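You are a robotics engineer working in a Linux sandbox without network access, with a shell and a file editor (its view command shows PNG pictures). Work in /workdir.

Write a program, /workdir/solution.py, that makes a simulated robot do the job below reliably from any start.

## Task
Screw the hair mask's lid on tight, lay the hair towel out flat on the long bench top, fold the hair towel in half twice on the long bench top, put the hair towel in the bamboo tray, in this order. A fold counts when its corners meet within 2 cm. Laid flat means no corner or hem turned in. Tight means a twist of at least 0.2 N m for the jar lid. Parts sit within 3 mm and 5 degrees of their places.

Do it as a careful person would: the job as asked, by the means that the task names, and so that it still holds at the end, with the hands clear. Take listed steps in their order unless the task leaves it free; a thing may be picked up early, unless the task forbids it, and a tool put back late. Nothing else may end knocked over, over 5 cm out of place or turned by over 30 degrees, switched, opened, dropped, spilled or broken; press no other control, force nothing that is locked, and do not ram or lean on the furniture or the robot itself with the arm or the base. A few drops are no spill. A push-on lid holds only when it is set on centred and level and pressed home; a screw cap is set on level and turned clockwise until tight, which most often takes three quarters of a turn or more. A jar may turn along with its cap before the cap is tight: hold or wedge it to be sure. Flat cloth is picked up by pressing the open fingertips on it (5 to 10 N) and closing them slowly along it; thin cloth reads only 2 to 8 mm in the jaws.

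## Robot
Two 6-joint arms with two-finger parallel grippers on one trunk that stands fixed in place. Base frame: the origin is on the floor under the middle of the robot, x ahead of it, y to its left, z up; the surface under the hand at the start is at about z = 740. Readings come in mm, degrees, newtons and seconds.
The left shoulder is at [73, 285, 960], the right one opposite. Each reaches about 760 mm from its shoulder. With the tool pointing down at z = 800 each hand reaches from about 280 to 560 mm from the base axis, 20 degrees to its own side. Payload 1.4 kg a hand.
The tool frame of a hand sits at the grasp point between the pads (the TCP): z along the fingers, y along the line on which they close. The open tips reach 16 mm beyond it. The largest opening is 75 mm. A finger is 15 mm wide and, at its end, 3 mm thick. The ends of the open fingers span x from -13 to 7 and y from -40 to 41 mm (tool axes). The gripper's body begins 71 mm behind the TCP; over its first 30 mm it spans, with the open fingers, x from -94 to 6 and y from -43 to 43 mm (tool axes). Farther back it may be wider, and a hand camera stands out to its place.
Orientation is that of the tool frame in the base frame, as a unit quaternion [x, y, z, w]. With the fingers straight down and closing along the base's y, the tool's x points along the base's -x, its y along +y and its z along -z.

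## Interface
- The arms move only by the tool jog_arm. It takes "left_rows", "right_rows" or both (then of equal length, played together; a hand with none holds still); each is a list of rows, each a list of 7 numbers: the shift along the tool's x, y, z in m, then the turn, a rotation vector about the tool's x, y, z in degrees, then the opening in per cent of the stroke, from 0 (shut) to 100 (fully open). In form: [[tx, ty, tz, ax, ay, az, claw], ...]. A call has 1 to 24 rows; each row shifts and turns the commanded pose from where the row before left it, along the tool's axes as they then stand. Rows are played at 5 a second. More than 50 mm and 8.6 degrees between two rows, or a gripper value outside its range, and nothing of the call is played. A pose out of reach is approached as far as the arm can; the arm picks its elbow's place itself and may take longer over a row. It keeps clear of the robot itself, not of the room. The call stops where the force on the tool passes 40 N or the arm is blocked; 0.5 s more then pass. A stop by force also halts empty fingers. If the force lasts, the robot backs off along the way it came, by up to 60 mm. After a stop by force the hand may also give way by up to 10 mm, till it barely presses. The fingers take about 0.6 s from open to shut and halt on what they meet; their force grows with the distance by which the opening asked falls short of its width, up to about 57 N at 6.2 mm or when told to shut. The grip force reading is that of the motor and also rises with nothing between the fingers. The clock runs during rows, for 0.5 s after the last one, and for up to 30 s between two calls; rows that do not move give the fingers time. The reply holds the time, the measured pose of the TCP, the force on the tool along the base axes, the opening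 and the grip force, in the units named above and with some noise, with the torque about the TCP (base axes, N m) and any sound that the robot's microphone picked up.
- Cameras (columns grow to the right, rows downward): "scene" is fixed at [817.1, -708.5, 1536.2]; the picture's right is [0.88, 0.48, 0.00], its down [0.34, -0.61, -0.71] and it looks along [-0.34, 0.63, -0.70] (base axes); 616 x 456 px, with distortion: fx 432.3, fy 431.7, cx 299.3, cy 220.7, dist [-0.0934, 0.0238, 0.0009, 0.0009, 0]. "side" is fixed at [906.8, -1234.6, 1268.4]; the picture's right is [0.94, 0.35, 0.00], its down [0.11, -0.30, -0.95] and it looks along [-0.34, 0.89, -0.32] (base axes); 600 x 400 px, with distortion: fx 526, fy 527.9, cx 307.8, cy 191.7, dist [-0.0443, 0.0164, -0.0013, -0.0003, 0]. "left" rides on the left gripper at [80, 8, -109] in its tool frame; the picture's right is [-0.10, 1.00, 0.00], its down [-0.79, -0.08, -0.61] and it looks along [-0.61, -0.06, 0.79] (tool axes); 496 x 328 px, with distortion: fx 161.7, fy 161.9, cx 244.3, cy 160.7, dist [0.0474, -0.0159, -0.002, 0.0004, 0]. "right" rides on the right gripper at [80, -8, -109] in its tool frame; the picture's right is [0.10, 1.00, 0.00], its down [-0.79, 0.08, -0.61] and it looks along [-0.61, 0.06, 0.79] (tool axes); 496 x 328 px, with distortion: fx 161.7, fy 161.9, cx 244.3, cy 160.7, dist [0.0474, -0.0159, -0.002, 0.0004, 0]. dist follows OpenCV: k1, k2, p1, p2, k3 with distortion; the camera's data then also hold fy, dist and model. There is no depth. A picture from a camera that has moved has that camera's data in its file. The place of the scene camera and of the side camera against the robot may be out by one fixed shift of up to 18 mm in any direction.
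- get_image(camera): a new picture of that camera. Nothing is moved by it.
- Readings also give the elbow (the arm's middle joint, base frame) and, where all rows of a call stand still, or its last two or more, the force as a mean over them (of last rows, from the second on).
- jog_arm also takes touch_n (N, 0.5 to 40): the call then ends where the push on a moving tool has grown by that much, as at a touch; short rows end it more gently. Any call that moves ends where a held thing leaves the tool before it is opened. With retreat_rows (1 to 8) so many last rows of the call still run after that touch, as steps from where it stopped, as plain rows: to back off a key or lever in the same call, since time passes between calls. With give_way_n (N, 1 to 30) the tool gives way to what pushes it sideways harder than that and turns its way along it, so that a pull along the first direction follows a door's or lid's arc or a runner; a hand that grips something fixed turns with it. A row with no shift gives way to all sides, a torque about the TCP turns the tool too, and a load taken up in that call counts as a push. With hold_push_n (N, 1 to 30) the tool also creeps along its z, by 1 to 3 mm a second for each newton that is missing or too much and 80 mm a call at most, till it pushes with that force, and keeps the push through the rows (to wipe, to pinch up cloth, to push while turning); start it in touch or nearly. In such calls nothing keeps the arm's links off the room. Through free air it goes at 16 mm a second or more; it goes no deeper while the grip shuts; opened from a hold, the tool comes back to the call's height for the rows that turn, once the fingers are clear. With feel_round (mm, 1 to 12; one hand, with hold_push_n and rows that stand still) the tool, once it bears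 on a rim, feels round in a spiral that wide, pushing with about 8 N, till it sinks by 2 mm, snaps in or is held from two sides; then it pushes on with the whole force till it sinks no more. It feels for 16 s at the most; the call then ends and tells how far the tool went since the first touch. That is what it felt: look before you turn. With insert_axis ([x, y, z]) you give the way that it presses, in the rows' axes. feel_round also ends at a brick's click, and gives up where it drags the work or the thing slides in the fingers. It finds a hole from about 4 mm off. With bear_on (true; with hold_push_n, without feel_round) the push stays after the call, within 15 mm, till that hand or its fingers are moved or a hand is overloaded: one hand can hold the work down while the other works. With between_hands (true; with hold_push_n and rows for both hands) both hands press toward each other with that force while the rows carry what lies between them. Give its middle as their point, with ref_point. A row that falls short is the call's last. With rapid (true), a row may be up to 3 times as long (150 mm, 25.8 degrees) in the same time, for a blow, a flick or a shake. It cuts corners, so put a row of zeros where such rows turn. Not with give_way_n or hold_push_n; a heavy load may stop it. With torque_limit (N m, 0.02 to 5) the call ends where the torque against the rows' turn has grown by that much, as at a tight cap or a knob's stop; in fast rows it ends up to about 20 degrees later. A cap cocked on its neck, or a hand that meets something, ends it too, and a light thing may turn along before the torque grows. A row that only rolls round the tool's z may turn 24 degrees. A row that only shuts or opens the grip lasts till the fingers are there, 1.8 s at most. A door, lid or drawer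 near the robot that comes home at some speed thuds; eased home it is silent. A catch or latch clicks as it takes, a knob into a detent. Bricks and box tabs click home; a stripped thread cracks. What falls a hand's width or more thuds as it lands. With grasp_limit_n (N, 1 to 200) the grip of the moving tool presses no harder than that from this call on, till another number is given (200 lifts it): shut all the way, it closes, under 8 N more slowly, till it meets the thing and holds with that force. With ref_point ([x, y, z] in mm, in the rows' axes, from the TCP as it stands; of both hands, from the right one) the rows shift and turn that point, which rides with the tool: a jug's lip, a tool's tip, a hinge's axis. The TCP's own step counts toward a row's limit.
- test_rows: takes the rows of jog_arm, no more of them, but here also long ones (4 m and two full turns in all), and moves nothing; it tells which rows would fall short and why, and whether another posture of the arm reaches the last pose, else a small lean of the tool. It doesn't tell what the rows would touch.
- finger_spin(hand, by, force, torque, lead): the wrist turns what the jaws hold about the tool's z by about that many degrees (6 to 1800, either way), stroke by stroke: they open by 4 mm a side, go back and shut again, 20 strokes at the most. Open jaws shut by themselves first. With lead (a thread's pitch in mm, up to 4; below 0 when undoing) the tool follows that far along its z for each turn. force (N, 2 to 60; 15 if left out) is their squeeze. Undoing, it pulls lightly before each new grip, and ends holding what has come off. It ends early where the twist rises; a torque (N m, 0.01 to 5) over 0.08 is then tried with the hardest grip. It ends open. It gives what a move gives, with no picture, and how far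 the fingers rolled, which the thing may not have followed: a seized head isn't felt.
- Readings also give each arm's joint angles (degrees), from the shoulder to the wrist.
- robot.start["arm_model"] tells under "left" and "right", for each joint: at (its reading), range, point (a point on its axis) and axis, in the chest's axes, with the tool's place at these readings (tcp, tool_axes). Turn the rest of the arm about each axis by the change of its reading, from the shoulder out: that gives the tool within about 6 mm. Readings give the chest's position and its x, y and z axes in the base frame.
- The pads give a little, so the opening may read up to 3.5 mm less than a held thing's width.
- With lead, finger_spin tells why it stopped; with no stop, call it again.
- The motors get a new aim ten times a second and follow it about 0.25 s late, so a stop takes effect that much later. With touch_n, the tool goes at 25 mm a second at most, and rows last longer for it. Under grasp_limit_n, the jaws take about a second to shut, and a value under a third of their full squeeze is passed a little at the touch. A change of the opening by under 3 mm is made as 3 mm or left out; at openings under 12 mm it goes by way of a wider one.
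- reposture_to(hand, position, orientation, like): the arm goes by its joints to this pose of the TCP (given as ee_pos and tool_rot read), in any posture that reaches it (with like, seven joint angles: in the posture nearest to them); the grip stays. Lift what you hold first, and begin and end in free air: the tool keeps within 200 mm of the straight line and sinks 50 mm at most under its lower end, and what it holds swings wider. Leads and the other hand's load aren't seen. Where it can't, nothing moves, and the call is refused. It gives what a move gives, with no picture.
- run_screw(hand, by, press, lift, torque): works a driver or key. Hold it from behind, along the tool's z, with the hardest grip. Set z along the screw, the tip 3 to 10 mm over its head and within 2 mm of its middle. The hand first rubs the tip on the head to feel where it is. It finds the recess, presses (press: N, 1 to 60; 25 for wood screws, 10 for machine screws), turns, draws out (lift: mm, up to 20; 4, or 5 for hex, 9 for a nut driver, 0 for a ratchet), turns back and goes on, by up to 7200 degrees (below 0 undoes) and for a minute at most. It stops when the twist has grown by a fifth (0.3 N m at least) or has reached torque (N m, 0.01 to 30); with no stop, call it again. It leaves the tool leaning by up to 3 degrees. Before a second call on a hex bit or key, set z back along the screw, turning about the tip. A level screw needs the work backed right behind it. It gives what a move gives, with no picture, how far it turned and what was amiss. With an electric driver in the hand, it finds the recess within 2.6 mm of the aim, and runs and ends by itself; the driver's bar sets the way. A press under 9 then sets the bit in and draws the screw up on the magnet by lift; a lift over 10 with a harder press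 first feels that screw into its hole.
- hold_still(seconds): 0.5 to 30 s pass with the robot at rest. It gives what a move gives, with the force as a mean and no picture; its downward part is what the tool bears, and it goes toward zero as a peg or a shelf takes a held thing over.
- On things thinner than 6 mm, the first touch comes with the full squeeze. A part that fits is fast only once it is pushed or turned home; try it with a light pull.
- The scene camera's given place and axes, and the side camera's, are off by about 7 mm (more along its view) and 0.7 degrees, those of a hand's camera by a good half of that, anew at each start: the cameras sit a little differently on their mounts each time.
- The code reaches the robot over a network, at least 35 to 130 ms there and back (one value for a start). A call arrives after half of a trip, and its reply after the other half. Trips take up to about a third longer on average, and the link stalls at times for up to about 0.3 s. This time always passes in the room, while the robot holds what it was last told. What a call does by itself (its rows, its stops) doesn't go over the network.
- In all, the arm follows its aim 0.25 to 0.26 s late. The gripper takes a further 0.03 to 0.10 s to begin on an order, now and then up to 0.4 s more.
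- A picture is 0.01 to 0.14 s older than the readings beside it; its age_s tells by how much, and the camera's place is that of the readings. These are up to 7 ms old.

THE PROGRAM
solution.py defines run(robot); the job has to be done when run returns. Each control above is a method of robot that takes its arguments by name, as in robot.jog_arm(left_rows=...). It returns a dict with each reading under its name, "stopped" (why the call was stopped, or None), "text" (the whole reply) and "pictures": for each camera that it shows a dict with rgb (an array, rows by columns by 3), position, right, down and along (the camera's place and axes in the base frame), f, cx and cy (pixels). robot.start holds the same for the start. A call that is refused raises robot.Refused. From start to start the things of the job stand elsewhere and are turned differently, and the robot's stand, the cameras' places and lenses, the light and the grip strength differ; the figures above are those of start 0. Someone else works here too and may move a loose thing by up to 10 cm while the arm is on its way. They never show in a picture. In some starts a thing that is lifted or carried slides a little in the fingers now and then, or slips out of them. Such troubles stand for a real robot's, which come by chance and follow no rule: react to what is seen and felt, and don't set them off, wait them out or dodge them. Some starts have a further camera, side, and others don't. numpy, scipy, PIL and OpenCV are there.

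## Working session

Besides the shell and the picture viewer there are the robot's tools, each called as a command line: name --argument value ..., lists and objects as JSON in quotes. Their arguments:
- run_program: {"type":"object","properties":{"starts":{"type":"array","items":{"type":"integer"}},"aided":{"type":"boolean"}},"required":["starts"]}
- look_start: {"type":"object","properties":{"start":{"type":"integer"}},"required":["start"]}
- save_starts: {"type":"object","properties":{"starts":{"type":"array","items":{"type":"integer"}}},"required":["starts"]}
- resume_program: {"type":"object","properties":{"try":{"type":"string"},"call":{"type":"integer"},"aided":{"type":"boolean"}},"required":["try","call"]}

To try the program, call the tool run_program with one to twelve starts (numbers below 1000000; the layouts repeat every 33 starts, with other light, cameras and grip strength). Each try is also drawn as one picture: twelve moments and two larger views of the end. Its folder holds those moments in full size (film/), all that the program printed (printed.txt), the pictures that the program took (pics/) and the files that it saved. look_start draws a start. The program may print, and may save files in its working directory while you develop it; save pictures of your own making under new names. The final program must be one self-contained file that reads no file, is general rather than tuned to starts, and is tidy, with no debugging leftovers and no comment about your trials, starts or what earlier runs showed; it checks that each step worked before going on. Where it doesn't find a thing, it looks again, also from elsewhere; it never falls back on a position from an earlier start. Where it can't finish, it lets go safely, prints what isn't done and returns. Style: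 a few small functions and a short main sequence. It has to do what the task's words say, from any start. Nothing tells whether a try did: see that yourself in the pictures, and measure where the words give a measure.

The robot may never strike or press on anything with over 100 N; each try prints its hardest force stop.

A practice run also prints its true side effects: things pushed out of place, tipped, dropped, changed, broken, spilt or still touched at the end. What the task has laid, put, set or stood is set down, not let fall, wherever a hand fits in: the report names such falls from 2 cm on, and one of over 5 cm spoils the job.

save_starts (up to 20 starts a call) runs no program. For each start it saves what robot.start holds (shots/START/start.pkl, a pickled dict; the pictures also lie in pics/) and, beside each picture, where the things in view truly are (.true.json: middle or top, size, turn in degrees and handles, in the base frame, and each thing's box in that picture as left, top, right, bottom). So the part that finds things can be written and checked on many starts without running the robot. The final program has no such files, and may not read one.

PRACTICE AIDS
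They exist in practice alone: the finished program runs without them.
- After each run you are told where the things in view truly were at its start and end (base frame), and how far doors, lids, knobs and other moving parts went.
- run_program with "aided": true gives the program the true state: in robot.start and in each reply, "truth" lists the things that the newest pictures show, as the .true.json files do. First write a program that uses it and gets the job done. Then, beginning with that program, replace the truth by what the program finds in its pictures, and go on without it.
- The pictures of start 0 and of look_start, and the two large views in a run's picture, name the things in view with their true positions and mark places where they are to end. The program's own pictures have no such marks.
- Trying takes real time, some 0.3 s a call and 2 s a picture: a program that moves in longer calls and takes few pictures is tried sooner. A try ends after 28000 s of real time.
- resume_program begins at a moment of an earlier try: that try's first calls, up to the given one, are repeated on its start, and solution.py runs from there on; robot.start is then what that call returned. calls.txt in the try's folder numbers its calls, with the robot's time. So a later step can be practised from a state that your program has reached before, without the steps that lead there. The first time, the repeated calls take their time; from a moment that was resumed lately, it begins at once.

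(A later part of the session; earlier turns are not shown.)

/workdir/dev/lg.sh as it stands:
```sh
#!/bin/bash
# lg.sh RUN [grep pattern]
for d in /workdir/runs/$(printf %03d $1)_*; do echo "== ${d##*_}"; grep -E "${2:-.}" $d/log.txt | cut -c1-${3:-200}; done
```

run_program --starts '[40,41,42,44,45,47]' --aided true

```text
start 40: the program ran to its end; ended at 893 s after 584 calls; force stops 0; side effects: none; picture: runs/063_start40/film.png
truly, at the start (base frame, mm): hair mask jar middle [389.0, -421.0, 773.0], turned -7.0 degrees; jar lid middle [499.0, -373.0, 751.0], turned 109.0 degrees; hair towel middle [638.0, -408.0, 761.0], its own corners [[611.0, -291.0, 743.0], [724.0, -343.0, 743.0], [709.0, -355.0, 757.0], [580.0, -502.0, 743.0]], 27% lying open; long bench top top [685.0, 85.0, 740.0], turned -90.0 degrees; towel basket top [492.0, 235.0, 745.0], turned -90.0 degrees; jar board middle [412.0, -355.0, 744.0], turned -58.0 degrees; bamboo tray middle [492.0, 235.0, 755.0], turned -90.0 degrees
truly, at the end (base frame, mm): hair mask jar middle [323.0, -572.0, 768.0], turned 69.0 degrees; jar lid middle [323.0, -572.0, 792.0], turned -20.0 degrees; hair towel middle [468.0, 259.0, 756.0], its own corners [[573.0, 211.0, 748.0], [570.0, 209.0, 753.0], [579.0, 210.0, 753.0], [571.0, 225.0, 770.0]], 26% lying open; long bench top top [685.0, 85.0, 740.0], turned -90.0 degrees; towel basket top [492.0, 238.0, 745.0], turned -90.0 degrees; jar board middle [410.0, -357.0, 744.0], turned -60.0 degrees; bamboo tray middle [492.0, 238.0, 755.0], turned -90.0 degrees

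start 41: the program ran to its end; ended at 1525 s after 948 calls; force stops 0; side effects: none; picture: runs/063_start41/film.png
truly, at the start (base frame, mm): hair mask jar middle [465.0, -214.0, 768.0], turned 74.0 degrees; jar lid middle [258.0, -390.0, 753.0], turned -16.0 degrees; hair towel middle [582.0, -408.0, 758.0], its own corners [[556.0, -281.0, 744.0], [670.0, -331.0, 743.0], [712.0, -419.0, 754.0], [499.0, -512.0, 743.0]], 34% lying open; long bench top top [585.0, 85.0, 740.0], turned -90.0 degrees; towel basket top [404.0, 263.0, 745.0], turned -86.0 degrees; jar board middle [309.0, -374.0, 744.0], turned -86.0 degrees; bamboo tray middle [404.0, 263.0, 755.0], turned -86.0 degrees
truly, at the end (base frame, mm): hair mask jar middle [236.0, -576.0, 768.0], turned 111.0 degrees; jar lid middle [236.0, -576.0, 792.0], turned -141.0 degrees; hair towel middle [428.0, 285.0, 759.0], its own corners [[528.0, 230.0, 753.0], [519.0, 217.0, 748.0], [530.0, 240.0, 760.0], [542.0, 261.0, 751.0]], 26% lying open; long bench top top [585.0, 85.0, 740.0], turned -90.0 degrees; towel basket top [404.0, 263.0, 745.0], turned -86.0 degrees; jar board middle [306.0, -375.0, 744.0], turned -86.0 degrees; bamboo tray middle [404.0, 263.0, 755.0], turned -86.0 degrees

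start 42: the program ran to its end; ended at 2039 s after 1430 calls; force stops 0; side effects: none; picture: runs/063_start42/film.png
truly, at the start (base frame, mm): hair mask jar middle [354.0, -219.0, 768.0], turned 123.0 degrees; jar lid middle [288.0, -556.0, 747.0], turned 77.0 degrees; hair towel middle [643.0, -457.0, 760.0], its own corners [[649.0, -341.0, 743.0], [745.0, -419.0, 743.0], [739.0, -438.0, 759.0], [559.0, -532.0, 743.0]], 29% lying open; long bench top top [635.0, 35.0, 740.0], turned -90.0 degrees; towel basket top [458.0, 187.0, 745.0], turned -89.0 degrees; jar board middle [373.0, -387.0, 744.0], turned -123.0 degrees; bamboo tray middle [458.0, 187.0, 755.0], turned -89.0 degrees
truly, at the end (base frame, mm): hair mask jar middle [268.0, -598.0, 768.0], turned 159.0 degrees; jar lid middle [268.0, -598.0, 792.0], turned -17.0 degrees; hair towel middle [456.0, -80.0, 752.0], its own corners [[488.0, 50.0, 747.0], [479.0, 38.0, 761.0], [489.0, 26.0, 743.0], [488.0, 28.0, 749.0]], 28% lying open; long bench top top [635.0, 35.0, 740.0], turned -90.0 degrees; towel basket top [458.0, 187.0, 745.0], turned -89.0 degrees; jar board middle [357.0, -394.0, 744.0], turned -121.0 degrees; bamboo tray middle [458.0, 187.0, 755.0], turned -89.0 degrees
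Stopped, as the corners do not meet after the second fold: the towel is not laid flat, folded twice and put in the tray.

start 44: the program ran to its end; ended at 594 s after 386 calls; force stops 0; side effects: none; picture: runs/063_start44/film.png
truly, at the start (base frame, mm): hair mask jar middle [474.0, -156.0, 768.0], turned -115.0 degrees; jar lid middle [480.0, -275.0, 747.0], turned 86.0 degrees; hair towel middle [653.0, -370.0, 760.0], its own corners [[598.0, -269.0, 743.0], [722.0, -289.0, 743.0], [768.0, -333.0, 756.0], [550.0, -402.0, 745.0]], 28% lying open; long bench top top [635.0, 135.0, 740.0], turned -90.0 degrees; towel basket top [463.0, 317.0, 745.0], turned -100.0 degrees; jar board middle [354.0, -330.0, 744.0], turned -111.0 degrees; bamboo tray middle [463.0, 317.0, 755.0], turned -100.0 degrees
truly, at the end (base frame, mm): hair mask jar middle [274.0, -526.0, 768.0], turned -78.0 degrees; jar lid middle [274.0, -526.0, 792.0], turned -43.0 degrees; hair towel middle [458.0, 337.0, 758.0], its own corners [[540.0, 263.0, 748.0], [527.0, 261.0, 752.0], [554.0, 282.0, 760.0], [548.0, 269.0, 754.0]], 25% lying open; long bench top top [635.0, 135.0, 740.0], turned -90.0 degrees; towel basket top [463.0, 317.0, 745.0], turned -100.0 degrees; jar board middle [354.0, -330.0, 744.0], turned -111.0 degrees; bamboo tray middle [463.0, 317.0, 755.0], turned -100.0 degrees

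start 45: the program ran to its end; ended at 340 s after 262 calls; force stops 0; side effects: none; picture: runs/063_start45/film.png
truly, at the start (base frame, mm): hair mask jar middle [494.0, -147.0, 768.0], turned 128.0 degrees; jar lid middle [351.0, -444.0, 751.0], turned 54.0 degrees; hair towel middle [628.0, -338.0, 759.0], its own corners [[599.0, -222.0, 743.0], [714.0, -264.0, 743.0], [703.0, -293.0, 768.0], [537.0, -458.0, 743.0]], 30% lying open; long bench top top [635.0, 135.0, 740.0], turned -90.0 degrees; towel basket top [448.0, 285.0, 745.0], turned -107.0 degrees; jar board middle [357.0, -334.0, 744.0], turned -106.0 degrees; bamboo tray middle [448.0, 285.0, 755.0], turned -107.0 degrees
truly, at the end (base frame, mm): hair mask jar middle [385.0, -146.0, 768.0], turned -149.0 degrees; jar lid middle [385.0, -146.0, 794.0], turned -169.0 degrees; hair towel middle [628.0, -338.0, 759.0], its own corners [[599.0, -222.0, 743.0], [714.0, -264.0, 743.0], [703.0, -293.0, 768.0], [537.0, -458.0, 743.0]], 30% lying open; long bench top top [635.0, 135.0, 740.0], turned -90.0 degrees; towel basket top [448.0, 285.0, 745.0], turned -107.0 degrees; jar board middle [353.0, -334.0, 744.0], turned -108.0 degrees; bamboo tray middle [448.0, 285.0, 755.0], turned -107.0 degrees
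Stopped, as not all things can be found on the bench: the lid is not screwed on tight; the towel is not laid flat, folded twice and put in the tray.

start 47: the program ran to its end; ended at 852 s after 571 calls; force stops 0; side effects: none; picture: runs/063_start47/film.png
truly, at the start (base frame, mm): hair mask jar middle [458.0, -316.0, 768.0], turned -129.0 degrees; jar lid middle [313.0, -406.0, 752.0], turned 141.0 degrees; hair towel middle [648.0, -372.0, 758.0], its own corners [[640.0, -240.0, 752.0], [741.0, -302.0, 743.0], [776.0, -395.0, 753.0], [557.0, -466.0, 743.0]], 34% lying open; long bench top top [635.0, 135.0, 740.0], turned -90.0 degrees; towel basket top [465.0, 351.0, 745.0], turned -91.0 degrees; jar board middle [336.0, -303.0, 744.0], turned -110.0 degrees
truly, at the end (base frame, mm): hair mask jar middle [272.0, -527.0, 768.0], turned -73.0 degrees; jar lid middle [272.0, -527.0, 792.0], turned 122.0 degrees; hair towel middle [455.0, 365.0, 757.0], its own corners [[560.0, 317.0, 748.0], [565.0, 312.0, 752.0], [572.0, 314.0, 756.0], [556.0, 322.0, 767.0]], 27% lying open; long bench top top [635.0, 135.0, 740.0], turned -90.0 degrees; towel basket top [465.0, 351.0, 745.0], turned -91.0 degrees; bamboo tray middle [465.0, 351.0, 755.0], turned -91.0 degrees; jar board middle [336.0, -303.0, 744.0], turned -110.0 degrees
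```

```bash
cd /workdir; bash dev/lg.sh 63 'TROUBLE|ERROR|END|FLAT|FOLD|TRAY|MOVED|CHECK|PAIRS|STOP' 150
```

```text
== start40
   STOP 121 stopped in row 8 (right hand): the torque grew by the amount asked; the commande
   MOVED 199 jar board [-2. -2.  0.]
FLAT 235
   STOP 248 stopped in row 6 (right hand): the held thing left the tool; the commanded pose 
    PAIRS 01 9 23 4 | 03 435 12 432 | all 437 open 0.5
FOLD1 261
CHECK after the second fold [144.5 236.4] dent 16 at [6.3 3.2] 3.3
    PAIRS 01 8 23 24 | 03 22 12 7 | all 24 open 0.26
   STOP 298 stopped in row 4 (left hand): the held thing left the tool; the commanded pose i
CHECK on the bench [146.4 238.4] dent 12 at [-10.3 -23.4] 4.8
    PAIRS 01 14 23 11 | 03 12 12 10 | all 23 open 0.26
FOLD2 310
   STOP 323 stopped in row 4 (left hand): the held thing left the tool; the commanded pose i
CHECK in the tray [144.9 240. ] dent 38 at [-29.9  -0.9] 11.8
    PAIRS 01 10 23 19 | 03 5 12 11 | all 21 open 0.26
TROUBLE 338 the corners do not meet in the tray
   MOVED 382 bamboo tray [0. 3. 0.]
FLAT 489
    PAIRS 01 4 23 2 | 03 437 12 435 | all 437 open 0.5
FOLD1 513
CHECK after the second fold [144.2 236. ] dent 14 at [2.3 6.8] 2.0
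    PAIRS 01 4 23 14 | 03 9 12 9 | all 14 open 0.27
   STOP 544 stopped in row 4 (left hand): the held thing left the tool; the commanded pose i
CHECK on the bench [142.2 237. ] dent 18 at [-23.7  -9.5] 5.1
    PAIRS 01 8 23 11 | 03 6 12 8 | all 16 open 0.27
FOLD2 555
CHECK in the tray [144.8 226.8] dent 34 at [-16.7  -5.1] 7.6
    PAIRS 01 4 23 17 | 03 14 12 9 | all 17 open 0.26
TRAY 583
END 584 t 893
== start41
   STOP 138 stopped in row 7 (right hand): the torque grew by the amount asked; the commande
FLAT 261
    PAIRS 01 21 23 8 | 03 436 12 429 | all 436 open 0.52
FOLD1 296
CHECK after the second fold [151.7 234.1] dent 14 at [ 5.8 14.1] -0.3
    PAIRS 01 27 23 7 | 03 13 12 21 | all 27 open 0.27
   STOP 334 stopped in row 4 (left hand): the held thing left the tool; the commanded pose i
CHECK on the bench [149.  226.9] dent 38 at [-20.   -6.4] 2.1
    PAIRS 01 23 23 14 | 03 25 12 20 | all 32 open 0.26
TROUBLE 346 the corners do not meet on the bench
   STOP 401 stopped in row 6 (right hand): the held thing left the tool; the commanded pose 
FLAT 494
    PAIRS 01 35 23 6 | 03 435 12 433 | all 439 open 0.53
TROUBLE 544 the corners do not meet after the first fold
   STOP 586 stopped in row 6 (right hand): the held thing left the tool; the commanded pose 
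   STOP 624 stopped in row 6 (left hand): the held thing left the tool; the commanded pose i
FLAT 665
   STOP 687 stopped in row 5 (right hand): the held thing left the tool; the commanded pose 
TROUBLE 696 the right hand cannot reach [ 323. -350.  795.]
   MOVED 700 jar board [-3. -1.  0.]
FLAT 835
   STOP 855 stopped in row 7 (right hand): the held thing left the tool; the commanded pose 
    PAIRS 01 12 23 29 | 03 432 12 435 | all 435 open 0.53
FOLD1 869
CHECK after the second fold [149.3 244.2] dent 19 at [ 6.4 12.9] 3.5
    PAIRS 01 12 23 33 | 03 27 12 30 | all 36 open 0.28
   STOP 907 stopped in row 4 (left hand): the held thing left the tool; the commanded pose i
CHECK on the bench [148.  231.2] dent 34 at [-12.6  -5.3] 4.3
    PAIRS 01 8 23 29 | 03 31 12 13 | all 38 open 0.27
FOLD2 920
   STOP 934 stopped in row 4 (left hand): the held thing left the tool; the commanded pose i
CHECK in the tray [157.3 231. ] dent 25 at [-15.7  17.3] 6.8
    PAIRS 01 16 23 24 | 03 34 12 25 | all 50 open 0.26
TRAY 947
END 948 t 1525
== start42
   STOP 152 stopped in row 9 (right hand): the torque grew by the amount asked; the commande
TROUBLE 249 the left hand cannot reach the towel
FLAT 443
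    PAIRS 01 40 23 17 | 03 436 12 436 | all 452 open 0.53
FOLD1 478
   STOP 492 stopped in row 4 (right hand): the held thing left the tool; the commanded pose 
CHECK after the second fold [172.2 255.4] dent 24 at [40.  15.3] 6.3
    PAIRS 01 33 23 16 | 03 29 12 10 | all 33 open 0.28
TROUBLE 507 the corners do not meet after the second fold
   STOP 533 stopped in row 4 (left hand): the held thing left the tool; the commanded pose i
   MOVED 663 jar board [-4.  0.  0.]
FLAT 670
   MOVED 680 jar board [-5. -3.  0.]
    PAIRS 01 5 23 25 | 03 430 12 436 | all 436 open 0.51
FOLD1 718
CHECK after the second fold [227.3 315.3] dent 53 at [104.5  52.5] 8.4
    PAIRS 01 5 23 31 | 03 31 12 43 | all 43 open 0.31
TROUBLE 750 the corners do not meet after the second fold
   MOVED 988 jar board [-7. -4.  0.]
FLAT 1021
    PAIRS 01 10 23 17 | 03 434 12 437 | all 447 open 0.51
FOLD1 1045
CHECK after the second fold [159.3 252.2] dent 26 at [36.6 11.2] -0.1
    PAIRS 01 45 23 16 | 03 17 12 37 | all 45 open 0.26
TROUBLE 1073 the corners do not meet after the second fold
TROUBLE 1184 the towel does not hang open
   STOP 1212 stopped in row 6 (right hand): the held thing left the tool; the commanded pose 
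FLAT 1342
   STOP 1380 stopped in row 4 (right hand): the held thing left the tool; the commanded pose 
    PAIRS 01 4 23 2 | 03 434 12 433 | all 434 open 0.5
FOLD1 1394
CHECK after the second fold [185.3 285.2] dent 46 at [79.9 48. ] 2.6
    PAIRS 01 15 23 2 | 03 22 12 16 | all 24 open 0.28
TROUBLE 1426 the corners do not meet after the second fold
END 1430 t 2039
== start44
   STOP 121 stopped in row 7 (right hand): the torque grew by the amount asked; the commande
FLAT 285
    PAIRS 01 10 23 10 | 03 436 12 435 | all 445 open 0.51
FOLD1 308
CHECK after the second fold [145.8 235.1] dent 10 at [ 4.8 -0.6] 1.2
    PAIRS 01 9 23 5 | 03 10 12 13 | all 16 open 0.27
   STOP 347 stopped in row 4 (left hand): the held thing left the tool; the commanded pose i
   STOP 348 stopped in row 1 (left hand): the held thing left the tool; the commanded pose i
CHECK on the bench [141.9 232.2] dent 30 at [-18.1  -9. ] 5.1
    PAIRS 01 14 23 6 | 03 7 12 24 | all 24 open 0.27
FOLD2 357
   STOP 370 stopped in row 4 (left hand): the held thing left the tool; the commanded pose i
CHECK in the tray [144.7 234. ] dent 23 at [-21.6   6.4] 7.3
    PAIRS 01 13 23 14 | 03 10 12 34 | all 34 open 0.25
TRAY 385
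END 386 t 594
== start45
   MOVED 45 jar board [-3. -1.  0.]
   STOP 123 stopped in row 10 (right hand): the held thing left the tool; the commanded pose
TROUBLE 126 the lid slipped out of the hand
TROUBLE 192 not all things can be found on the bench
TROUBLE 258 not all things can be found on the bench
END 262 t 340
== start47
   STOP 145 stopped in row 8 (right hand): the torque grew by the amount asked; the commande
FLAT 262
   STOP 275 stopped in row 7 (left hand): the held thing left the tool; the commanded pose i
    PAIRS 01 4 23 11 | 03 435 12 433 | all 436 open 0.51
FOLD1 289
CHECK after the second fold [145.9 235.2] dent 14 at [2.3 5.3] 0.7
    PAIRS 01 3 23 16 | 03 10 12 9 | all 16 open 0.27
CHECK on the bench [147.1 226. ] dent 24 at [-17.1 -13.3] 4.0
    PAIRS 01 11 23 9 | 03 22 12 15 | all 25 open 0.26
FOLD2 337
CHECK in the tray [148.3 229.1] dent 13 at [-27.1  12.5] 8.9
    PAIRS 01 22 23 11 | 03 27 12 7 | all 29 open 0.25
TROUBLE 361 the towel hangs over the rim of the tray
FLAT 463
    PAIRS 01 6 23 2 | 03 438 12 435 | all 439 open 0.51
FOLD1 494
CHECK after the second fold [144.9 238. ] dent 14 at [2.9 1.1] 1.1
    PAIRS 01 5 23 28 | 03 24 12 8 | all 28 open 0.26
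   STOP 533 stopped in row 4 (left hand): the held thing left the tool; the commanded pose i
CHECK on the bench [142.  235.4] dent 21 at [-12.2 -11.5] 5.7
    PAIRS 01 9 23 16 | 03 3 12 9 | all 16 open 0.26
FOLD2 543
CHECK in the tray [141.8 231.7] dent 8 at [-13.7   8.3] 6.7
    PAIRS 01 7 23 18 | 03 6 12 7 | all 18 open 0.27
TRAY 570
END 571 t 852
```

```bash
cd /workdir; sed -n '1,60p' runs/063_start45/log.txt | cut -c1-190 | tail -32; grep -n "left the tool" -r runs/063_start45/calls.txt | head -3
```

```text
set lid gap 74.7 obj-tip [5.6 6.4 4.4] tilt 0 tip [ 299.4 -490.4    2.6] miss [-0.6 -0.4 -0.5]
seen lid [ 297.5 -492.4  740. ] [-7.5 -8.4] height 2 tilt 0
gripped lid gap 57.0 obj-tip [6.9 7.4 4.9] tilt 0 tip [ 297.1 -492.4    2.1] miss [-0.4 -0.  -0.4]
lay: jar [ 377.5 -132.4  740. ] [-7.5  5.6] lid [-0.5 -0.6 -2.5] [-6.7  5.1]
lay: jar [ 378.8 -133.4  740. ] [-6.2  4.6] lid [-1.2 -1.1 -2.5] [-6.   4.1]
over [70] lid-jar [ 0.  0. 44.] tilts 2 0 yaws 145.0 136.0 jar-tip [ 4.5 -6.8] tip [ 380.5 -131.2   66.8] roll -0.0 Tz 0.05 gap 57.0 
laid [73] lid-jar [ 0.  0. 29.] tilts 0 0 yaws 145.0 136.0 jar-tip [ 6.5 -7. ] tip [ 378.5 -131.    50.8] roll -0.2 Tz 0.03 gap 75.0 
clamp [80] lid-jar [ 0.  0. 29.] tilts 0 0 yaws 145.0 136.0 jar-tip [ 4.3 -6.6] tip [ 380.7 -131.4   32.3] roll 0.3 Tz 0.01 gap 75.0 
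clamp [86] lid-jar [ 0.  0. 29.] tilts 0 0 yaws 145.0 136.0 jar-tip [ 2.8 -9.1] tip [ 379.2 -130.9   32.7] roll 89.7 Tz 0.04 gap 74.5 
clamp [90] lid-jar [ 0.  0. 29.] tilts 0 0 yaws 145.0 136.0 jar-tip [ 2.8 -8.4] tip [ 379.2 -131.6   31.1] roll 44.6 Tz 0.03 gap 75.0 
clamp [93] lid-jar [ 0.  0. 29.] tilts 0 0 yaws 145.0 136.0 jar-tip [ 1.3 -7.6] tip [ 380.7 -132.4   31.9] roll 0.0 Tz -0.06 gap 75.0 
regrip [100] lid-jar [ 0.  0. 29.] tilts 0 0 yaws 145.0 136.0 jar-tip [ 0.7 -8.5] tip [ 381.3 -131.5   53.4] roll 0.5 Tz 0.00 gap 56.8 (75.0, array([369.3, 451.4, 955.2]))
grip [100] lid-jar [ 0.  0. 29.] tilts 0 0 yaws 145.0 136.0 jar-tip [ 0.7 -8.5] tip [ 381.3 -131.5   53.4] roll 0.5 Tz 0.00 gap 56.8 
turned [106] lid-jar [ 0.  0. 27.] tilts 1 1 yaws 38.0 -146.0 jar-tip [ 0.8 -5.5] tip [ 379.2 -132.5   53.4] roll -100.1 Tz 0.04 gap 56.8 
regrip [114] lid-jar [ 0.  0. 27.] tilts 0 0 yaws 38.0 -146.0 jar-tip [ 0.5 -8.3] tip [ 379.5 -130.7   49.6] roll 94.9 Tz 0.02 gap 57.2 (75.0, array([369.1, 451.3, 954.9]))
turned [118] lid-jar [ 0.  0. 26.] tilts 1 0 yaws -169.0 -149.0 jar-tip [ 0.8 -9. ] tip [ 379.2 -129.    48.6] roll -100.1 Tz -0.01 gap 57.2 
regrip [121] lid-jar [ 0.  0. 26.] tilts 0 0 yaws -169.0 -148.0 jar-tip [ 2.9 -8. ] tip [ 379.1 -131.    50.1] roll 10.3 Tz 0.01 gap 56.4 (75.0, array([369. , 451.3, 954.8]))
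   STOP 123 stopped in row 10 (right hand): the held thing left the tool; the commanded pose
up [126] lid-jar [ 0.  0. 26.] tilts 0 0 yaws -169.0 -149.0 jar-tip [14.4  3.7] tip [ 370.6 -149.7  206.3] roll 10.1 Tz -0.01 gap 0.0 
TROUBLE 126 the lid slipped out of the hand
    [126 t170 r225] towel (599,-222,3) (714,-264,3) (703,-293,28) (537,-458,3) 0.3 top 54.0
stock incomplete <dv.Shape object at 0x7f43fd5599d0> <dv.Shape object at 0x7f43fd5591d0> <dv.Shape object at 0x7f43fd559b50> {<dv.Round object at 0x7f43e79d0440>: None, <dv.Round object at 0
stock incomplete <dv.Shape object at 0x7f43e9bdb9d0> <dv.Shape object at 0x7f43e77b9ed0> <dv.Shape object at 0x7f43fd559150> {<dv.Round object at 0x7f43e79d0440>: None, <dv.Round object at 0
stock incomplete <dv.Shape object at 0x7f43e77ba650> <dv.Shape object at 0x7f43fd558bd0> <dv.Shape object at 0x7f43fd5599d0> {<dv.Round object at 0x7f43e79d0440>: None, <dv.Round object at 0
TROUBLE 192 not all things can be found on the bench
    [192 t246 r337] towel (599,-222,3) (714,-264,3) (703,-293,28) (537,-458,3) 0.3 top 54.0
stock incomplete <dv.Shape object at 0x7f43fd559650> <dv.Shape object at 0x7f43e77b9e50> <dv.Shape object at 0x7f43fd5591d0> {<dv.Round object at 0x7f43e79d0440>: None, <dv.Round object at 0
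stock incomplete <dv.Shape object at 0x7f43e79dfed0> <dv.Shape object at 0x7f43fd558bd0> <dv.Shape object at 0x7f43fd559650> {<dv.Round object at 0x7f43e79d0440>: None, <dv.Round object at 0
stock incomplete <dv.Shape object at 0x7f43e77b9f50> <dv.Shape object at 0x7f43fd5591d0> <dv.Shape object at 0x7f43e9bdb9d0> {<dv.Round object at 0x7f43e79d0440>: None, <dv.Round object at 0
TROUBLE 258 not all things can be found on the bench
    [258 t325 r454] towel (599,-222,3) (714,-264,3) (703,-293,28) (537,-458,3) 0.3 top 54.0
END 262 t 340
```

```bash
cd /workdir; for s in 44 40 47; do echo == $s; grep -E "the first fold|straddled|plan|second fold \[.*tips|bench way|on the bench \[.*tips|in the tray \[.*tips" runs/063_start$s/log.txt | sed 's/tips.*\[\([^]]*\)\]$/| \1/' | cut -c1-130; done
```

```text
== 44
    the first fold [308] (61,224,9) (59,214,3) (49,-221,9) (53,-211,15) top 18.0 |   10. -190.  151.   22.
    straddled [321] (71,212,9) (70,203,3) (44,-214,4) (58,-203,38) top 38.0 |   17. -191.    5.    7.
  plan right tilt 6 drag 80 inside 53
    after the second fold [334] (67,103,8) (66,94,3) (57,103,20) (58,108,13) top 36.0 | -19. -11. 199.  50.
    straddled [350] (65,65,15) (67,59,8) (51,84,57) (57,68,21) top 59.0 | 16. 53. 12. 11.
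  bench way [-25.  60.] [35, 30, 30, 30, 30, 30, 30, 30]
    on the bench [357] (46,107,4) (49,94,3) (34,112,19) (40,111,8) top 33.0 | -10.  13. 198.  70.
    straddled [373] (69,73,5) (70,68,7) (62,81,33) (66,79,11) top 53.0 | 21. 63. 10. 13.
    in the tray [385] (44,95,8) (48,82,12) (22,105,20) (36,101,14) top 42.0 |   2.   1. 200.  70.
== 40
    the first fold [261] (40,217,3) (48,212,8) (50,-220,14) (53,-218,4) top 17.0 |    2. -188.  147.   22.
    straddled [276] (58,215,3) (65,210,8) (64,-195,15) (47,-212,10) top 42.0 |   13. -185.    6.    5.
  plan right tilt 7 drag 0 inside 54
    after the second fold [289] (58,111,3) (65,107,7) (64,113,17) (62,90,27) top 41.0 | -12.  -3. 195.  50.
    straddled [301] (52,57,9) (62,63,18) (63,66,26) (54,68,46) top 54.0 | 22. 48. 12. 12.
  bench way [-25.  -0.] [42, 38, 30, 30, 30, 30, 30, 30]
    on the bench [310] (32,83,3) (39,95,10) (39,105,15) (35,95,33) top 41.0 | -17.  38. 193.  70.
    straddled [326] (52,70,9) (62,76,17) (65,80,25) (58,89,50) top 59.0 | 38. 65. 11. 13.
    in the tray [338] (12,91,8) (14,101,10) (14,112,10) (8,94,26) top 52.0 |  -1.  -9. 198.  70.
    the first fold [513] (48,225,3) (52,223,7) (52,-212,9) (50,-212,3) top 30.0 |    2. -187.  151.   22.
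    straddled [524] (59,215,3) (62,213,7) (58,-208,25) (53,-210,10) top 36.0 |   14. -185.    4.    9.
  plan right tilt 5 drag 20 inside 52
    after the second fold [534] (61,109,3) (64,107,7) (67,115,15) (66,101,21) top 34.0 |  -7.  -4. 198.  50.
    straddled [547] (60,59,6) (62,66,16) (65,69,24) (60,77,51) top 58.0 | 32. 52. 11. 12.
  bench way [-25.  -0.] [40, 36, 30, 30, 30, 30, 30, 30]
    on the bench [555] (29,100,3) (29,107,6) (30,115,8) (26,105,22) top 29.0 | -13.  26. 193.  70.
    straddled [571] (63,75,9) (65,78,16) (66,81,16) (54,94,53) top 56.0 | 26. 69. 11. 13.
    in the tray [583] (31,93,8) (33,90,13) (32,99,13) (17,91,30) top 36.0 |  -2.  -7. 199.  70.
== 47
    the first fold [289] (50,220,4) (53,218,9) (50,-216,15) (39,-214,6) top 33.0 |   16. -188.  147.   22.
    straddled [303] (66,212,4) (70,209,9) (58,-201,32) (49,-203,4) top 33.0 |   19. -183.    4.    9.
  plan right tilt 5 drag 120 inside 52
    after the second fold [317] (58,111,3) (61,109,8) (58,118,14) (51,103,22) top 45.0 | -19.  -6. 197.  50.
    straddled [330] (46,75,2) (52,67,11) (55,71,19) (43,80,53) top 53.0 | 11. 52. 10. 13.
  bench way [-50.  60.] [34, 30, 30, 30, 30, 30, 30, 30]
    on the bench [337] (36,83,3) (41,93,3) (40,108,3) (32,105,30) top 37.0 | -11.  15. 199.  70.
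    straddled [350] (54,65,4) (61,65,12) (63,69,4) (54,85,36) top 53.0 | 31. 57.  8. 15.
    in the tray [361] (21,79,8) (26,100,14) (26,107,11) (15,106,41) top 46.0 |   1.   4. 195.  70.
    the first fold [494] (52,223,3) (56,219,14) (50,-216,12) (48,-215,5) top 20.0 |   17. -191.  152.   22.
    straddled [507] (65,213,3) (68,210,14) (52,-208,15) (44,-210,4) top 37.0 |   20. -187.    5.    7.
  plan right tilt 5 drag 140 inside 50
    after the second fold [521] (55,111,3) (60,108,11) (56,115,19) (55,87,25) top 39.0 tips
    straddled [536] (48,65,7) (56,73,17) (52,72,28) (44,75,48) top 50.0 | 12. 51. 12. 12.
  bench way [-25.  90.] [34, 30, 30, 30, 30, 30, 30, 30]
    on the bench [543] (40,102,3) (45,109,7) (41,117,9) (37,101,23) top 33.0 | -14.  14. 193.  70.
    straddled [558] (63,79,9) (69,84,12) (66,87,13) (54,98,49) top 54.0 | 22. 68.  9. 16.
    in the tray [570] (36,110,8) (41,115,12) (39,122,16) (31,106,27) top 39.0 tips
```

```bash
cd /workdir; for s in 41 42; do echo == $s; awk '/^sheet True/{p=1} /^TROUBLE|^FOLD1/{if(p)print; p=0} p' runs/063_start$s/log.txt | sed 's/ t[0-9]* r[0-9]*\]/]/' | cut -c1-175; done | head -150
```

```text
== 41
sheet True [ 459.9 -114.3] 14.4 [272.6 436.4] dent 11 blunt 8
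    [261] towel (388,-355,8) (642,-295,7) (541,123,3) (287,70,10) 1.0 top 10.0
FLAT 261
  touch left -133 132 hem 212 miss 4.9
  touch right -130 134 hem -213 miss -1.6
  touch left -130 137 hem 218 miss 0.6
pinch [('left', 5.1, 3), ('right', 4.5, 0)]
    pinched [284] (-107,-213,7) (105,-216,6) (126,216,3) (-102,223,9) top 18.0 tips [  9. 211.  -1.   5.] [   8. -202.    1.    4.]
    up [285] (41,-248,28) (71,-253,51) (152,168,15) (130,179,14) top 152.0 tips [140. 171. 128.   5.] [  67. -237.  146.    4.]
    over [291] (-26,-230,3) (-47,-225,14) (54,194,8) (52,201,3) top 33.0 tips [-64. 210.  14.   5.] [-136. -202.   16.    4.]
  strip end left -83 51 hem 220 width 134
  strip end right -84 48 hem -211 width 132
    the first fold [296] (49,-214,3) (28,-213,14) (52,215,8) (50,223,3) top 31.0 tips [ 10. 182. 134.  22.] [  25. -190.  151.   22.]
    PAIRS 01 21 23 8 | 03 436 12 429 | all 436 open 0.52
FOLD1 296
sheet True [ 461.5 -122.3] 14.6 [273.7 431.6] dent 16 blunt 9
    [494] towel (380,-351,11) (639,-302,3) (534,118,3) (282,60,6) 0.99 top 11.0
FLAT 494
  touch left -133 127 hem 212 miss 2.2
  touch right -137 126 hem -213 miss -2.2
pinch [('left', 0.0, 1), ('right', 3.5, 0)]
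  touch left -124 126 hem 211 miss 3.0
  touch right -119 121 hem -214 miss 0.1
  touch left -123 126 hem 211 miss 0.8
pinch [('left', 4.2, 1), ('right', 4.5, 0)]
    pinched [532] (-118,-211,10) (105,-218,3) (122,217,3) (-101,221,7) top 17.0 tips [  6. 193.  -0.   4.] [   8. -196.    0.    4.]
    up [533] (48,-225,5) (81,-239,48) (134,192,35) (124,197,30) top 157.0 tips [132. 166. 143.   4.] [  66. -216.  139.    4.]
    over [539] (-11,-215,3) (-47,-213,9) (52,210,9) (51,215,3) top 25.0 tips [-65. 207.  16.   4.] [-140. -179.    9.    4.]
  strip end left -85 49 hem 222 width 134
  strip end right -88 59 hem -205 width 147
    the first fold [544] (60,-207,3) (26,-212,9) (49,221,9) (48,227,3) top 18.0 tips [  8. 176. 146.  22.] [  23. -190.  144.   22.]
    PAIRS 01 35 23 6 | 03 435 12 433 | all 439 open 0.53
TROUBLE 544 the corners do not meet after the first fold
sheet True [ 461.  -119.1] 16.8 [275.4 435. ] dent 12 blunt 8
    [665] towel (281,58,3) (531,128,3) (653,-290,5) (398,-360,3) 1.0 top 8.0
FLAT 665
  touch left -127 135 hem 214 miss -2.1
  touch right -128 134 hem -212 miss -2.8
  touch right -128 134 hem -212 miss 1.0
   STOP 687 stopped in row 5 (right hand): the held thing left the tool; the commanded pose 
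pinch [('left', 2.9, 0), ('right', 3.5, 0)]
    pinched [689] (-102,221,3) (129,214,3) (110,-224,6) (-105,-215,3) top 15.0 tips [ 11. 200.   0.   3.] [   6. -204.    1.    4.]
    up [690] (168,161,29) (170,154,30) (34,-259,38) (36,-250,23) top 150.0 tips [144. 148. 147.   3.] [  38. -241.  140.    3.]
    over [695] (66,189,4) (68,182,9) (-72,-233,11) (-57,-227,7) top 28.0 tips [-56. 204.  16.   3.] [-161. -190.   15.    3.]
TROUBLE 696 the right hand cannot reach [ 323. -350.  795.]
sheet True [ 465.  -119.5] 14.6 [274.  431.4] dent 6 blunt 8
    [835] towel (540,124,4) (286,62,7) (390,-363,3) (646,-298,9) 1.0 top 11.0
FLAT 835
  touch left -136 132 hem 215 miss 2.8
  touch right -135 131 hem -215 miss -1.9
  touch left -136 133 hem 216 miss -1.2
   STOP 855 stopped in row 7 (right hand): the held thing left the tool; the commanded pose 
pinch [('left', 4.5, 1), ('right', 5.3, 1)]
    pinched [857] (101,222,5) (-107,222,7) (-124,-214,3) (111,-212,9) top 16.0 tips [  6. 201.   1.   4.] [   9. -202.    1.    5.]
    up [858] (129,194,51) (116,199,31) (56,-227,3) (70,-232,37) top 154.0 tips [141. 174. 145.   4.] [  68. -225.  141.    5.]
    over [864] (42,215,11) (54,214,3) (-9,-218,4) (-37,-212,15) top 26.0 tips [-64. 213.  16.   4.] [-134. -191.   17.    3.]
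  strip end left -76 53 hem 221 width 129
  strip end right -80 62 hem -206 width 142
    the first fold [869] (41,224,12) (53,226,3) (64,-209,4) (35,-208,15) top 21.0 tips [ 12. 179. 148.  22.] [  22. -190.  145.   22.]
    PAIRS 01 12 23 29 | 03 432 12 435 | all 435 open 0.53
FOLD1 869
== 42
sheet True [ 525.9 -181.5] 20.6 [267.1 443.1] dent 20 blunt 8
    [443] towel (484,-433,3) (664,-355,3) (563,67,3) (321,-37,4) 0.9 top 23.0
FLAT 443
  touch left -145 139 hem 210 miss -2.1
  touch right -131 113 hem -227 miss -8.7
  touch right -127 112 hem -228 miss 1.3
pinch [('left', 3.7, 4), ('right', 3.5, 17)]
    pinched [466] (-106,-223,3) (55,-208,3) (78,223,3) (-127,214,6) top 30.0 tips [  3. 192.   9.   4.] [  -3. -219.    6.    4.]
    up [467] (98,-222,43) (101,-206,13) (120,225,50) (104,206,28) top 160.0 tips [127. 193. 156.   4.] [  92. -217.  148.    3.]
    over [473] (-22,-215,3) (17,-201,3) (11,235,3) (18,220,3) top 24.0 tips [-82. 211.  20.   3.] [-118. -200.   11.    3.]
  strip end left -80 45 hem 238 width 125
  strip end right -67 75 hem -197 width 141
    the first fold [478] (32,-214,3) (68,-196,3) (27,238,3) (34,223,3) top 27.0 tips [ -2. 196. 163.  22.] [   6. -187.  153.   22.]
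    PAIRS 01 40 23 17 | 03 436 12 436 | all 452 open 0.53
FOLD1 478
sheet True [ 531.3 -181.3] 25.5 [294.9 441.5] dent 27 blunt 9
    [670] towel (539,61,3) (297,-48,7) (483,-439,3) (704,-314,6) 0.98 top 31.0
FLAT 670
draw nearer 15
hem end left [325.1 -65.3] corner 1 off [-28.1  17.3] z 7
hem end right [ 487.3 -410.2] corner 2 off [ -4.3 -28.8] z 3
   MOVED 680 jar board [-5. -3.  0.]
pinch [('left', 4.6, 1), ('right', 4.1, 2)]
drawn [685] towel (517,52,3) (280,-63,6) (460,-441,3) (695,-343,13) 0.98 top 18.0
  touch left -156 131 hem 208 miss -3.7
  touch right -151 122 hem -217 miss 3.4
  touch left -153 133 hem 208 miss 1.3
  touch right -153 122 hem -216 miss -2.3
pinch [('left', 3.7, 0), ('right', 3.9, 11)]
    pinched [706] (99,216,3) (-133,217,6) (-132,-214,3) (73,-213,14) top 21.0 tips [ -6. 195.   8.   4.] [ -10. -201.    6.    4.]
    up [707] (160,198,24) (151,200,13) (86,-225,27) (109,-227,56) top 153.0 tips [165. 180. 138.   4.] [ 102. -210.  149.    4.]
    over [713] (69,215,8) (66,219,3) (4,-213,7) (-21,-205,19) top 33.0 tips [-38. 218.  15.   4.] [-107. -177.   17.    4.]
  strip end left -87 46 hem 228 width 134
  strip end right -94 30 hem -204 width 124
    the first fold [718] (41,215,8) (37,218,3) (51,-217,7) (25,-214,18) top 29.0 tips [  2. 187. 145.  22.] [   3. -184.  149.   22.]
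    PAIRS 01 5 23 25 | 03 430 12 436 | all 436 open 0.51
FOLD1 718
sheet True [ 525.5 -187.8] 21.3 [277.4 446. ] dent 27 blunt 8
    [1021] towel (718,-349,3) (470,-439,3) (333,-24,4) (541,46,3) 0.96 top 20.0
FLAT 1021
  touch left -128 135 hem 205 miss 1.6
  touch right -146 134 hem -223 miss -1.3
pinch [('left', 3.9, 1), ('right', 3.7, 22)]
    pinched [1033] (106,-224,3) (-119,-214,3) (-107,224,4) (95,212,3) top 23.0 tips [  6. 207.   8.   4.] [  -0. -212.    8.    4.]
    up [1034] (68,-219,37) (53,-208,28) (86,223,43) (122,212,30) top 153.0 tips [129. 206. 148.   4.] [  86. -210.  145.    4.]
    over [1040] (-12,-217,9) (-15,-207,3) (17,230,3) (26,218,7) top 20.0 tips [-82. 228.  15.   4.] [-119. -192.   12.    4.]
  strip end left -77 59 hem 223 width 136
  strip end right -75 58 hem -223 width 133
    the first fold [1045] (44,-223,9) (41,-214,3) (34,224,3) (45,211,7) top 24.0 tips [  4. 188. 151.  22.] [  -2. -187.  148.   22.]
    PAIRS 01 10 23 17 | 03 434 12 437 | all 447 open 0.51
FOLD1 1045
sheet True [ 537.7 -209.1] 20.7 [282. 439.] dent 14 blunt 6
    [1342] towel (731,-366,5) (489,-457,3) (328,-54,4) (577,40,4) 1.0 top 8.0
FLAT 1342
draw nearer 15
hem end left [354.2 -73.5] corner 2 off [-26.2  19.5] z 4
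hem end right [ 493.  -428.9] corner 1 off [ -4.  -28.1] z 3
pinch [('left', 5.5, 2), ('right', 5.3, 2)]
drawn [1358] towel (709,-375,5) (461,-466,3) (311,-82,4) (550,30,4) 0.98 top 17.0
  touch left -150 144 hem 201 miss -3.4
  touch right -138 137 hem -220 miss -1.7
  touch left -151 141 hem 203 miss 0.1
   STOP 1380 stopped in row 4 (right hand): the held thing left the tool; the commanded pose 
pinch [('left', 3.2, 7), ('right', 3.0, 18)]
    pinched [1382] (118,-218,5) (-111,-222,3) (-122,210,3) (107,218,4) top 14.0 tips [  2. 189.   9.   3.] [   8. -205.    7.    3.]
    up [1383] (123,-195,26) (97,-182,20) (164,232,16) (175,232,26) top 147.0 tips [150. 215. 140.   3.] [ 115. -178.  144.    3.]
    over [1389] (23,-191,11) (18,-190,3) (55,242,3) (54,243,11) top 21.0 tips [-56. 236.  15.   3.] [ -91. -163.   15.    3.]
  strip end left -77 61 hem 218 width 138
  strip end right -84 41 hem -209 width 125
    the first fold [1394] (51,-216,11) (47,-216,3) (45,216,3) (43,218,11) top 21.0 tips [ -5. 195. 149.  22.] [  -4. -186.  142.   22.]
    PAIRS 01 4 23 2 | 03 434 12 433 | all 434 open 0.5
FOLD1 1394
```

```bash
cd /workdir; grep -nE "^sheet|^hem [0-9]|^edge|^released|^flaps|^diagonal|^tip|TROUBLE|clear|^    \[|^pinch" runs/063_start42/log.txt | sed 's/ t[0-9]* r[0-9]*\]/]/' | cut -c1-125 | awk 'NR<=64'; ls runs/063_start42/pics | grep png | wc -l; ls runs/063_start42/pics | grep png | sort -n | awk -F_ '$1>400 && $1<800' | tr '\n' ' ' | cut -c1-1500
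```

```text
38:pinch [('right', 9.2, 26)]
41:tip [ 427. -221.] corner 3 off [-12.   0.] z 3 apart 333
44:pinch [('right', 6.9, 2)]
47:tip [ 533. -169.] corner 1 off [0. 1.] z 3 apart 380
49:pinch [('right', 4.4, 2)]
52:tip [ 587. -111.] corner 3 off [-4.  1.] z 3 apart 443
54:pinch [('left', 0.0, 42)]
58:TROUBLE 249 the left hand cannot reach the towel
59:    [249] towel (326,-403,12) (521,-555,71) (402,-296,11) (590,-114,3) 0.62 top 85.0
65:pinch [('right', 7.6, 12)]
68:tip [ 507. -162.] corner 1 off [ 16. -10.] z 3 apart 376
71:pinch [('right', 6.2, 3)]
74:tip [ 563. -122.] corner 3 off [ 17. -13.] z 7 apart 418
76:pinch [('left', 8.5, 46)]
77:diagonal [322] towel (595,-211,100) (688,-342,278) (585,-40,93) (522,61,279) 0.28 top 318.0
78:flaps [326] towel (591,-245,5) (485,-413,37) (557,-29,3) (291,-14,3) 0.58 top 37.0
79:sheet False [ 494.8 -174.7] 25.0 [251.5 462.3] dent 130 blunt 35
80:    [332] towel (591,-245,5) (485,-413,37) (557,-29,3) (291,-14,3) 0.58 top 37.0
81:hem 0.97 -28
86:pinch [('left', 4.8, 33), ('right', 4.4, 2)]
87:edge [351] towel (419,-427,51) (449,-418,261) (323,-85,300) (273,-43,92) 0.17 top 322.0
88:released [355] towel (479,-441,3) (675,-329,3) (566,51,3) (322,-39,3) 0.98 top 21.0
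89:sheet False [ 530.5 -194.3] 21.3 [280.5 441.3] dent 37 blunt 42
90:    [361] towel (479,-441,3) (675,-328,3) (566,51,3) (322,-39,3) 0.98 top 21.0
91:hem 1.00 0
94:pinch [('left', 3.9, 0), ('right', 4.1, 2)]
95:edge [377] towel (727,-296,272) (760,-305,101) (579,81,89) (587,35,279) 0.21 top 316.0
96:released [381] towel (485,-431,3) (663,-351,3) (521,54,3) (316,-30,5) 0.88 top 18.0
97:sheet False [ 521.4 -183.4] 22.7 [247.2 442.9] dent 14 blunt 11
98:    [387] towel (485,-431,3) (663,-351,3) (521,54,3) (316,-30,5) 0.88 top 18.0
99:hem 1.00 0
104:pinch [('left', 3.9, 22), ('right', 3.9, 38)]
105:edge [407] towel (423,-435,106) (420,-435,280) (327,-38,294) (277,-29,115) 0.18 top 320.0
106:   clear shift 30
107:released [411] towel (507,-450,3) (666,-382,3) (602,12,3) (356,-43,5) 0.87 top 26.0
108:sheet False [ 549.3 -204.4] 17.7 [254.2 446.8] dent 16 blunt 14
109:    [417] towel (507,-450,3) (666,-382,3) (602,12,3) (356,-43,5) 0.87 top 26.0
110:hem 1.00 0
113:pinch [('left', 4.6, 1), ('right', 3.9, 3)]
114:edge [433] towel (730,-298,276) (756,-308,94) (587,83,83) (583,36,281) 0.17 top 316.0
115:released [437] towel (484,-433,3) (664,-355,3) (563,67,3) (321,-37,4) 0.9 top 23.0
116:sheet True [ 525.9 -181.5] 20.6 [267.1 443.1] dent 20 blunt 8
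117:    [443] towel (484,-433,3) (664,-355,3) (563,67,3) (321,-37,4) 0.9 top 23.0
122:pinch [('left', 3.7, 4), ('right', 3.5, 17)]
145:TROUBLE 507 the corners do not meet after the second fold
146:    [507] towel (438,35,27) (463,57,17) (457,49,4) (467,36,3) 0.28 top 38.0
150:pinch [('left', 8.7, 0)]
153:tip [567.   -0.8] corner 2 off [-39.    8.8] z 4 apart 336
155:pinch [('right', 7.6, 28)]
158:tip [ 463. -147.] corner 1 off [-8. -1.] z 3 apart 401
160:pinch [('left', 3.7, 35)]
161:diagonal [574] towel (552,-43,94) (475,46,290) (639,-290,143) (664,-328,217) 0.18 top 302.0
162:flaps [578] towel (550,-39,3) (292,-61,3) (559,-356,5) (508,-388,9) 0.62 top 38.0
163:sheet False [ 500.8 -210.4] 24.4 [249.8 445.1] dent 117 blunt 13
164:    [584] towel (550,-39,3) (292,-61,3) (559,-356,5) (508,-388,9) 0.62 top 38.0
165:hem 0.82 -20
172:pinch [('left', 4.6, 43), ('right', 0.0, 8)]
173:sheet False [ 504.  -208.9] 24.0 [253.8 447.2] dent 116 blunt 19
174:    [611] towel (558,-41,3) (297,-56,3) (565,-348,6) (512,-388,8) 0.64 top 34.0
175:hem 0.81 -24
182:pinch [('left', 4.6, 43), ('right', 7.8, 1)]
183:edge [633] towel (289,-102,273) (266,-102,82) (447,-475,156) (447,-422,250) 0.21 top 315.0
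184:   clear shift 5
185:released [637] towel (522,55,3) (321,-119,6) (605,-445,3) (734,-304,7) 0.96 top 27.0
323
401_left.png 402_right.png 404_left.png 405_right.png 407_left.png 408_right.png 428_left.png 429_right.png 431_left.png 432_right.png 434_left.png 435_right.png 437_left.png 438_right.png 459_left.png 460_right.png 462_left.png 463_right.png 465_left.png 466_right.png 486_left.png 487_right.png 489_left.png 490_right.png 492_left.png 493_right.png 501_left.png 502_right.png 511_right.png 525_left.png 526_right.png 529_right.png 545_right.png 547_right.png 556_right.png 562_left.png 563_right.png 565_left.png 566_right.png 569_left.png 570_right.png 571_scene.png 572_side.png 575_left.png 590_right.png 595_right.png 610_left.png 612_left.png 632_left.png 633_right.png 635_left.png 636_right.png 638_left.png 639_right.png 641_left.png 642_right.png 644_left.png 645_right.png 659_left.png 660_right.png 662_left.png 663_right.png 666_left.png 667_right.png 669_left.png 670_right.png 672_left.png 673_right.png 692_left.png 693_right.png 695_left.png 696_right.png 698_left.png 699_right.png 720_left.png 721_right.png 723_left.png 724_right.png 726_left.png 727_right.png 741_left.png 742_right.png 747_left.png 748_right.png 758_left.png 759_right.png 772_left.png 773_right.png 776_right.png 778_right.png 780_right.png 795_right.png 797_right.png 
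```

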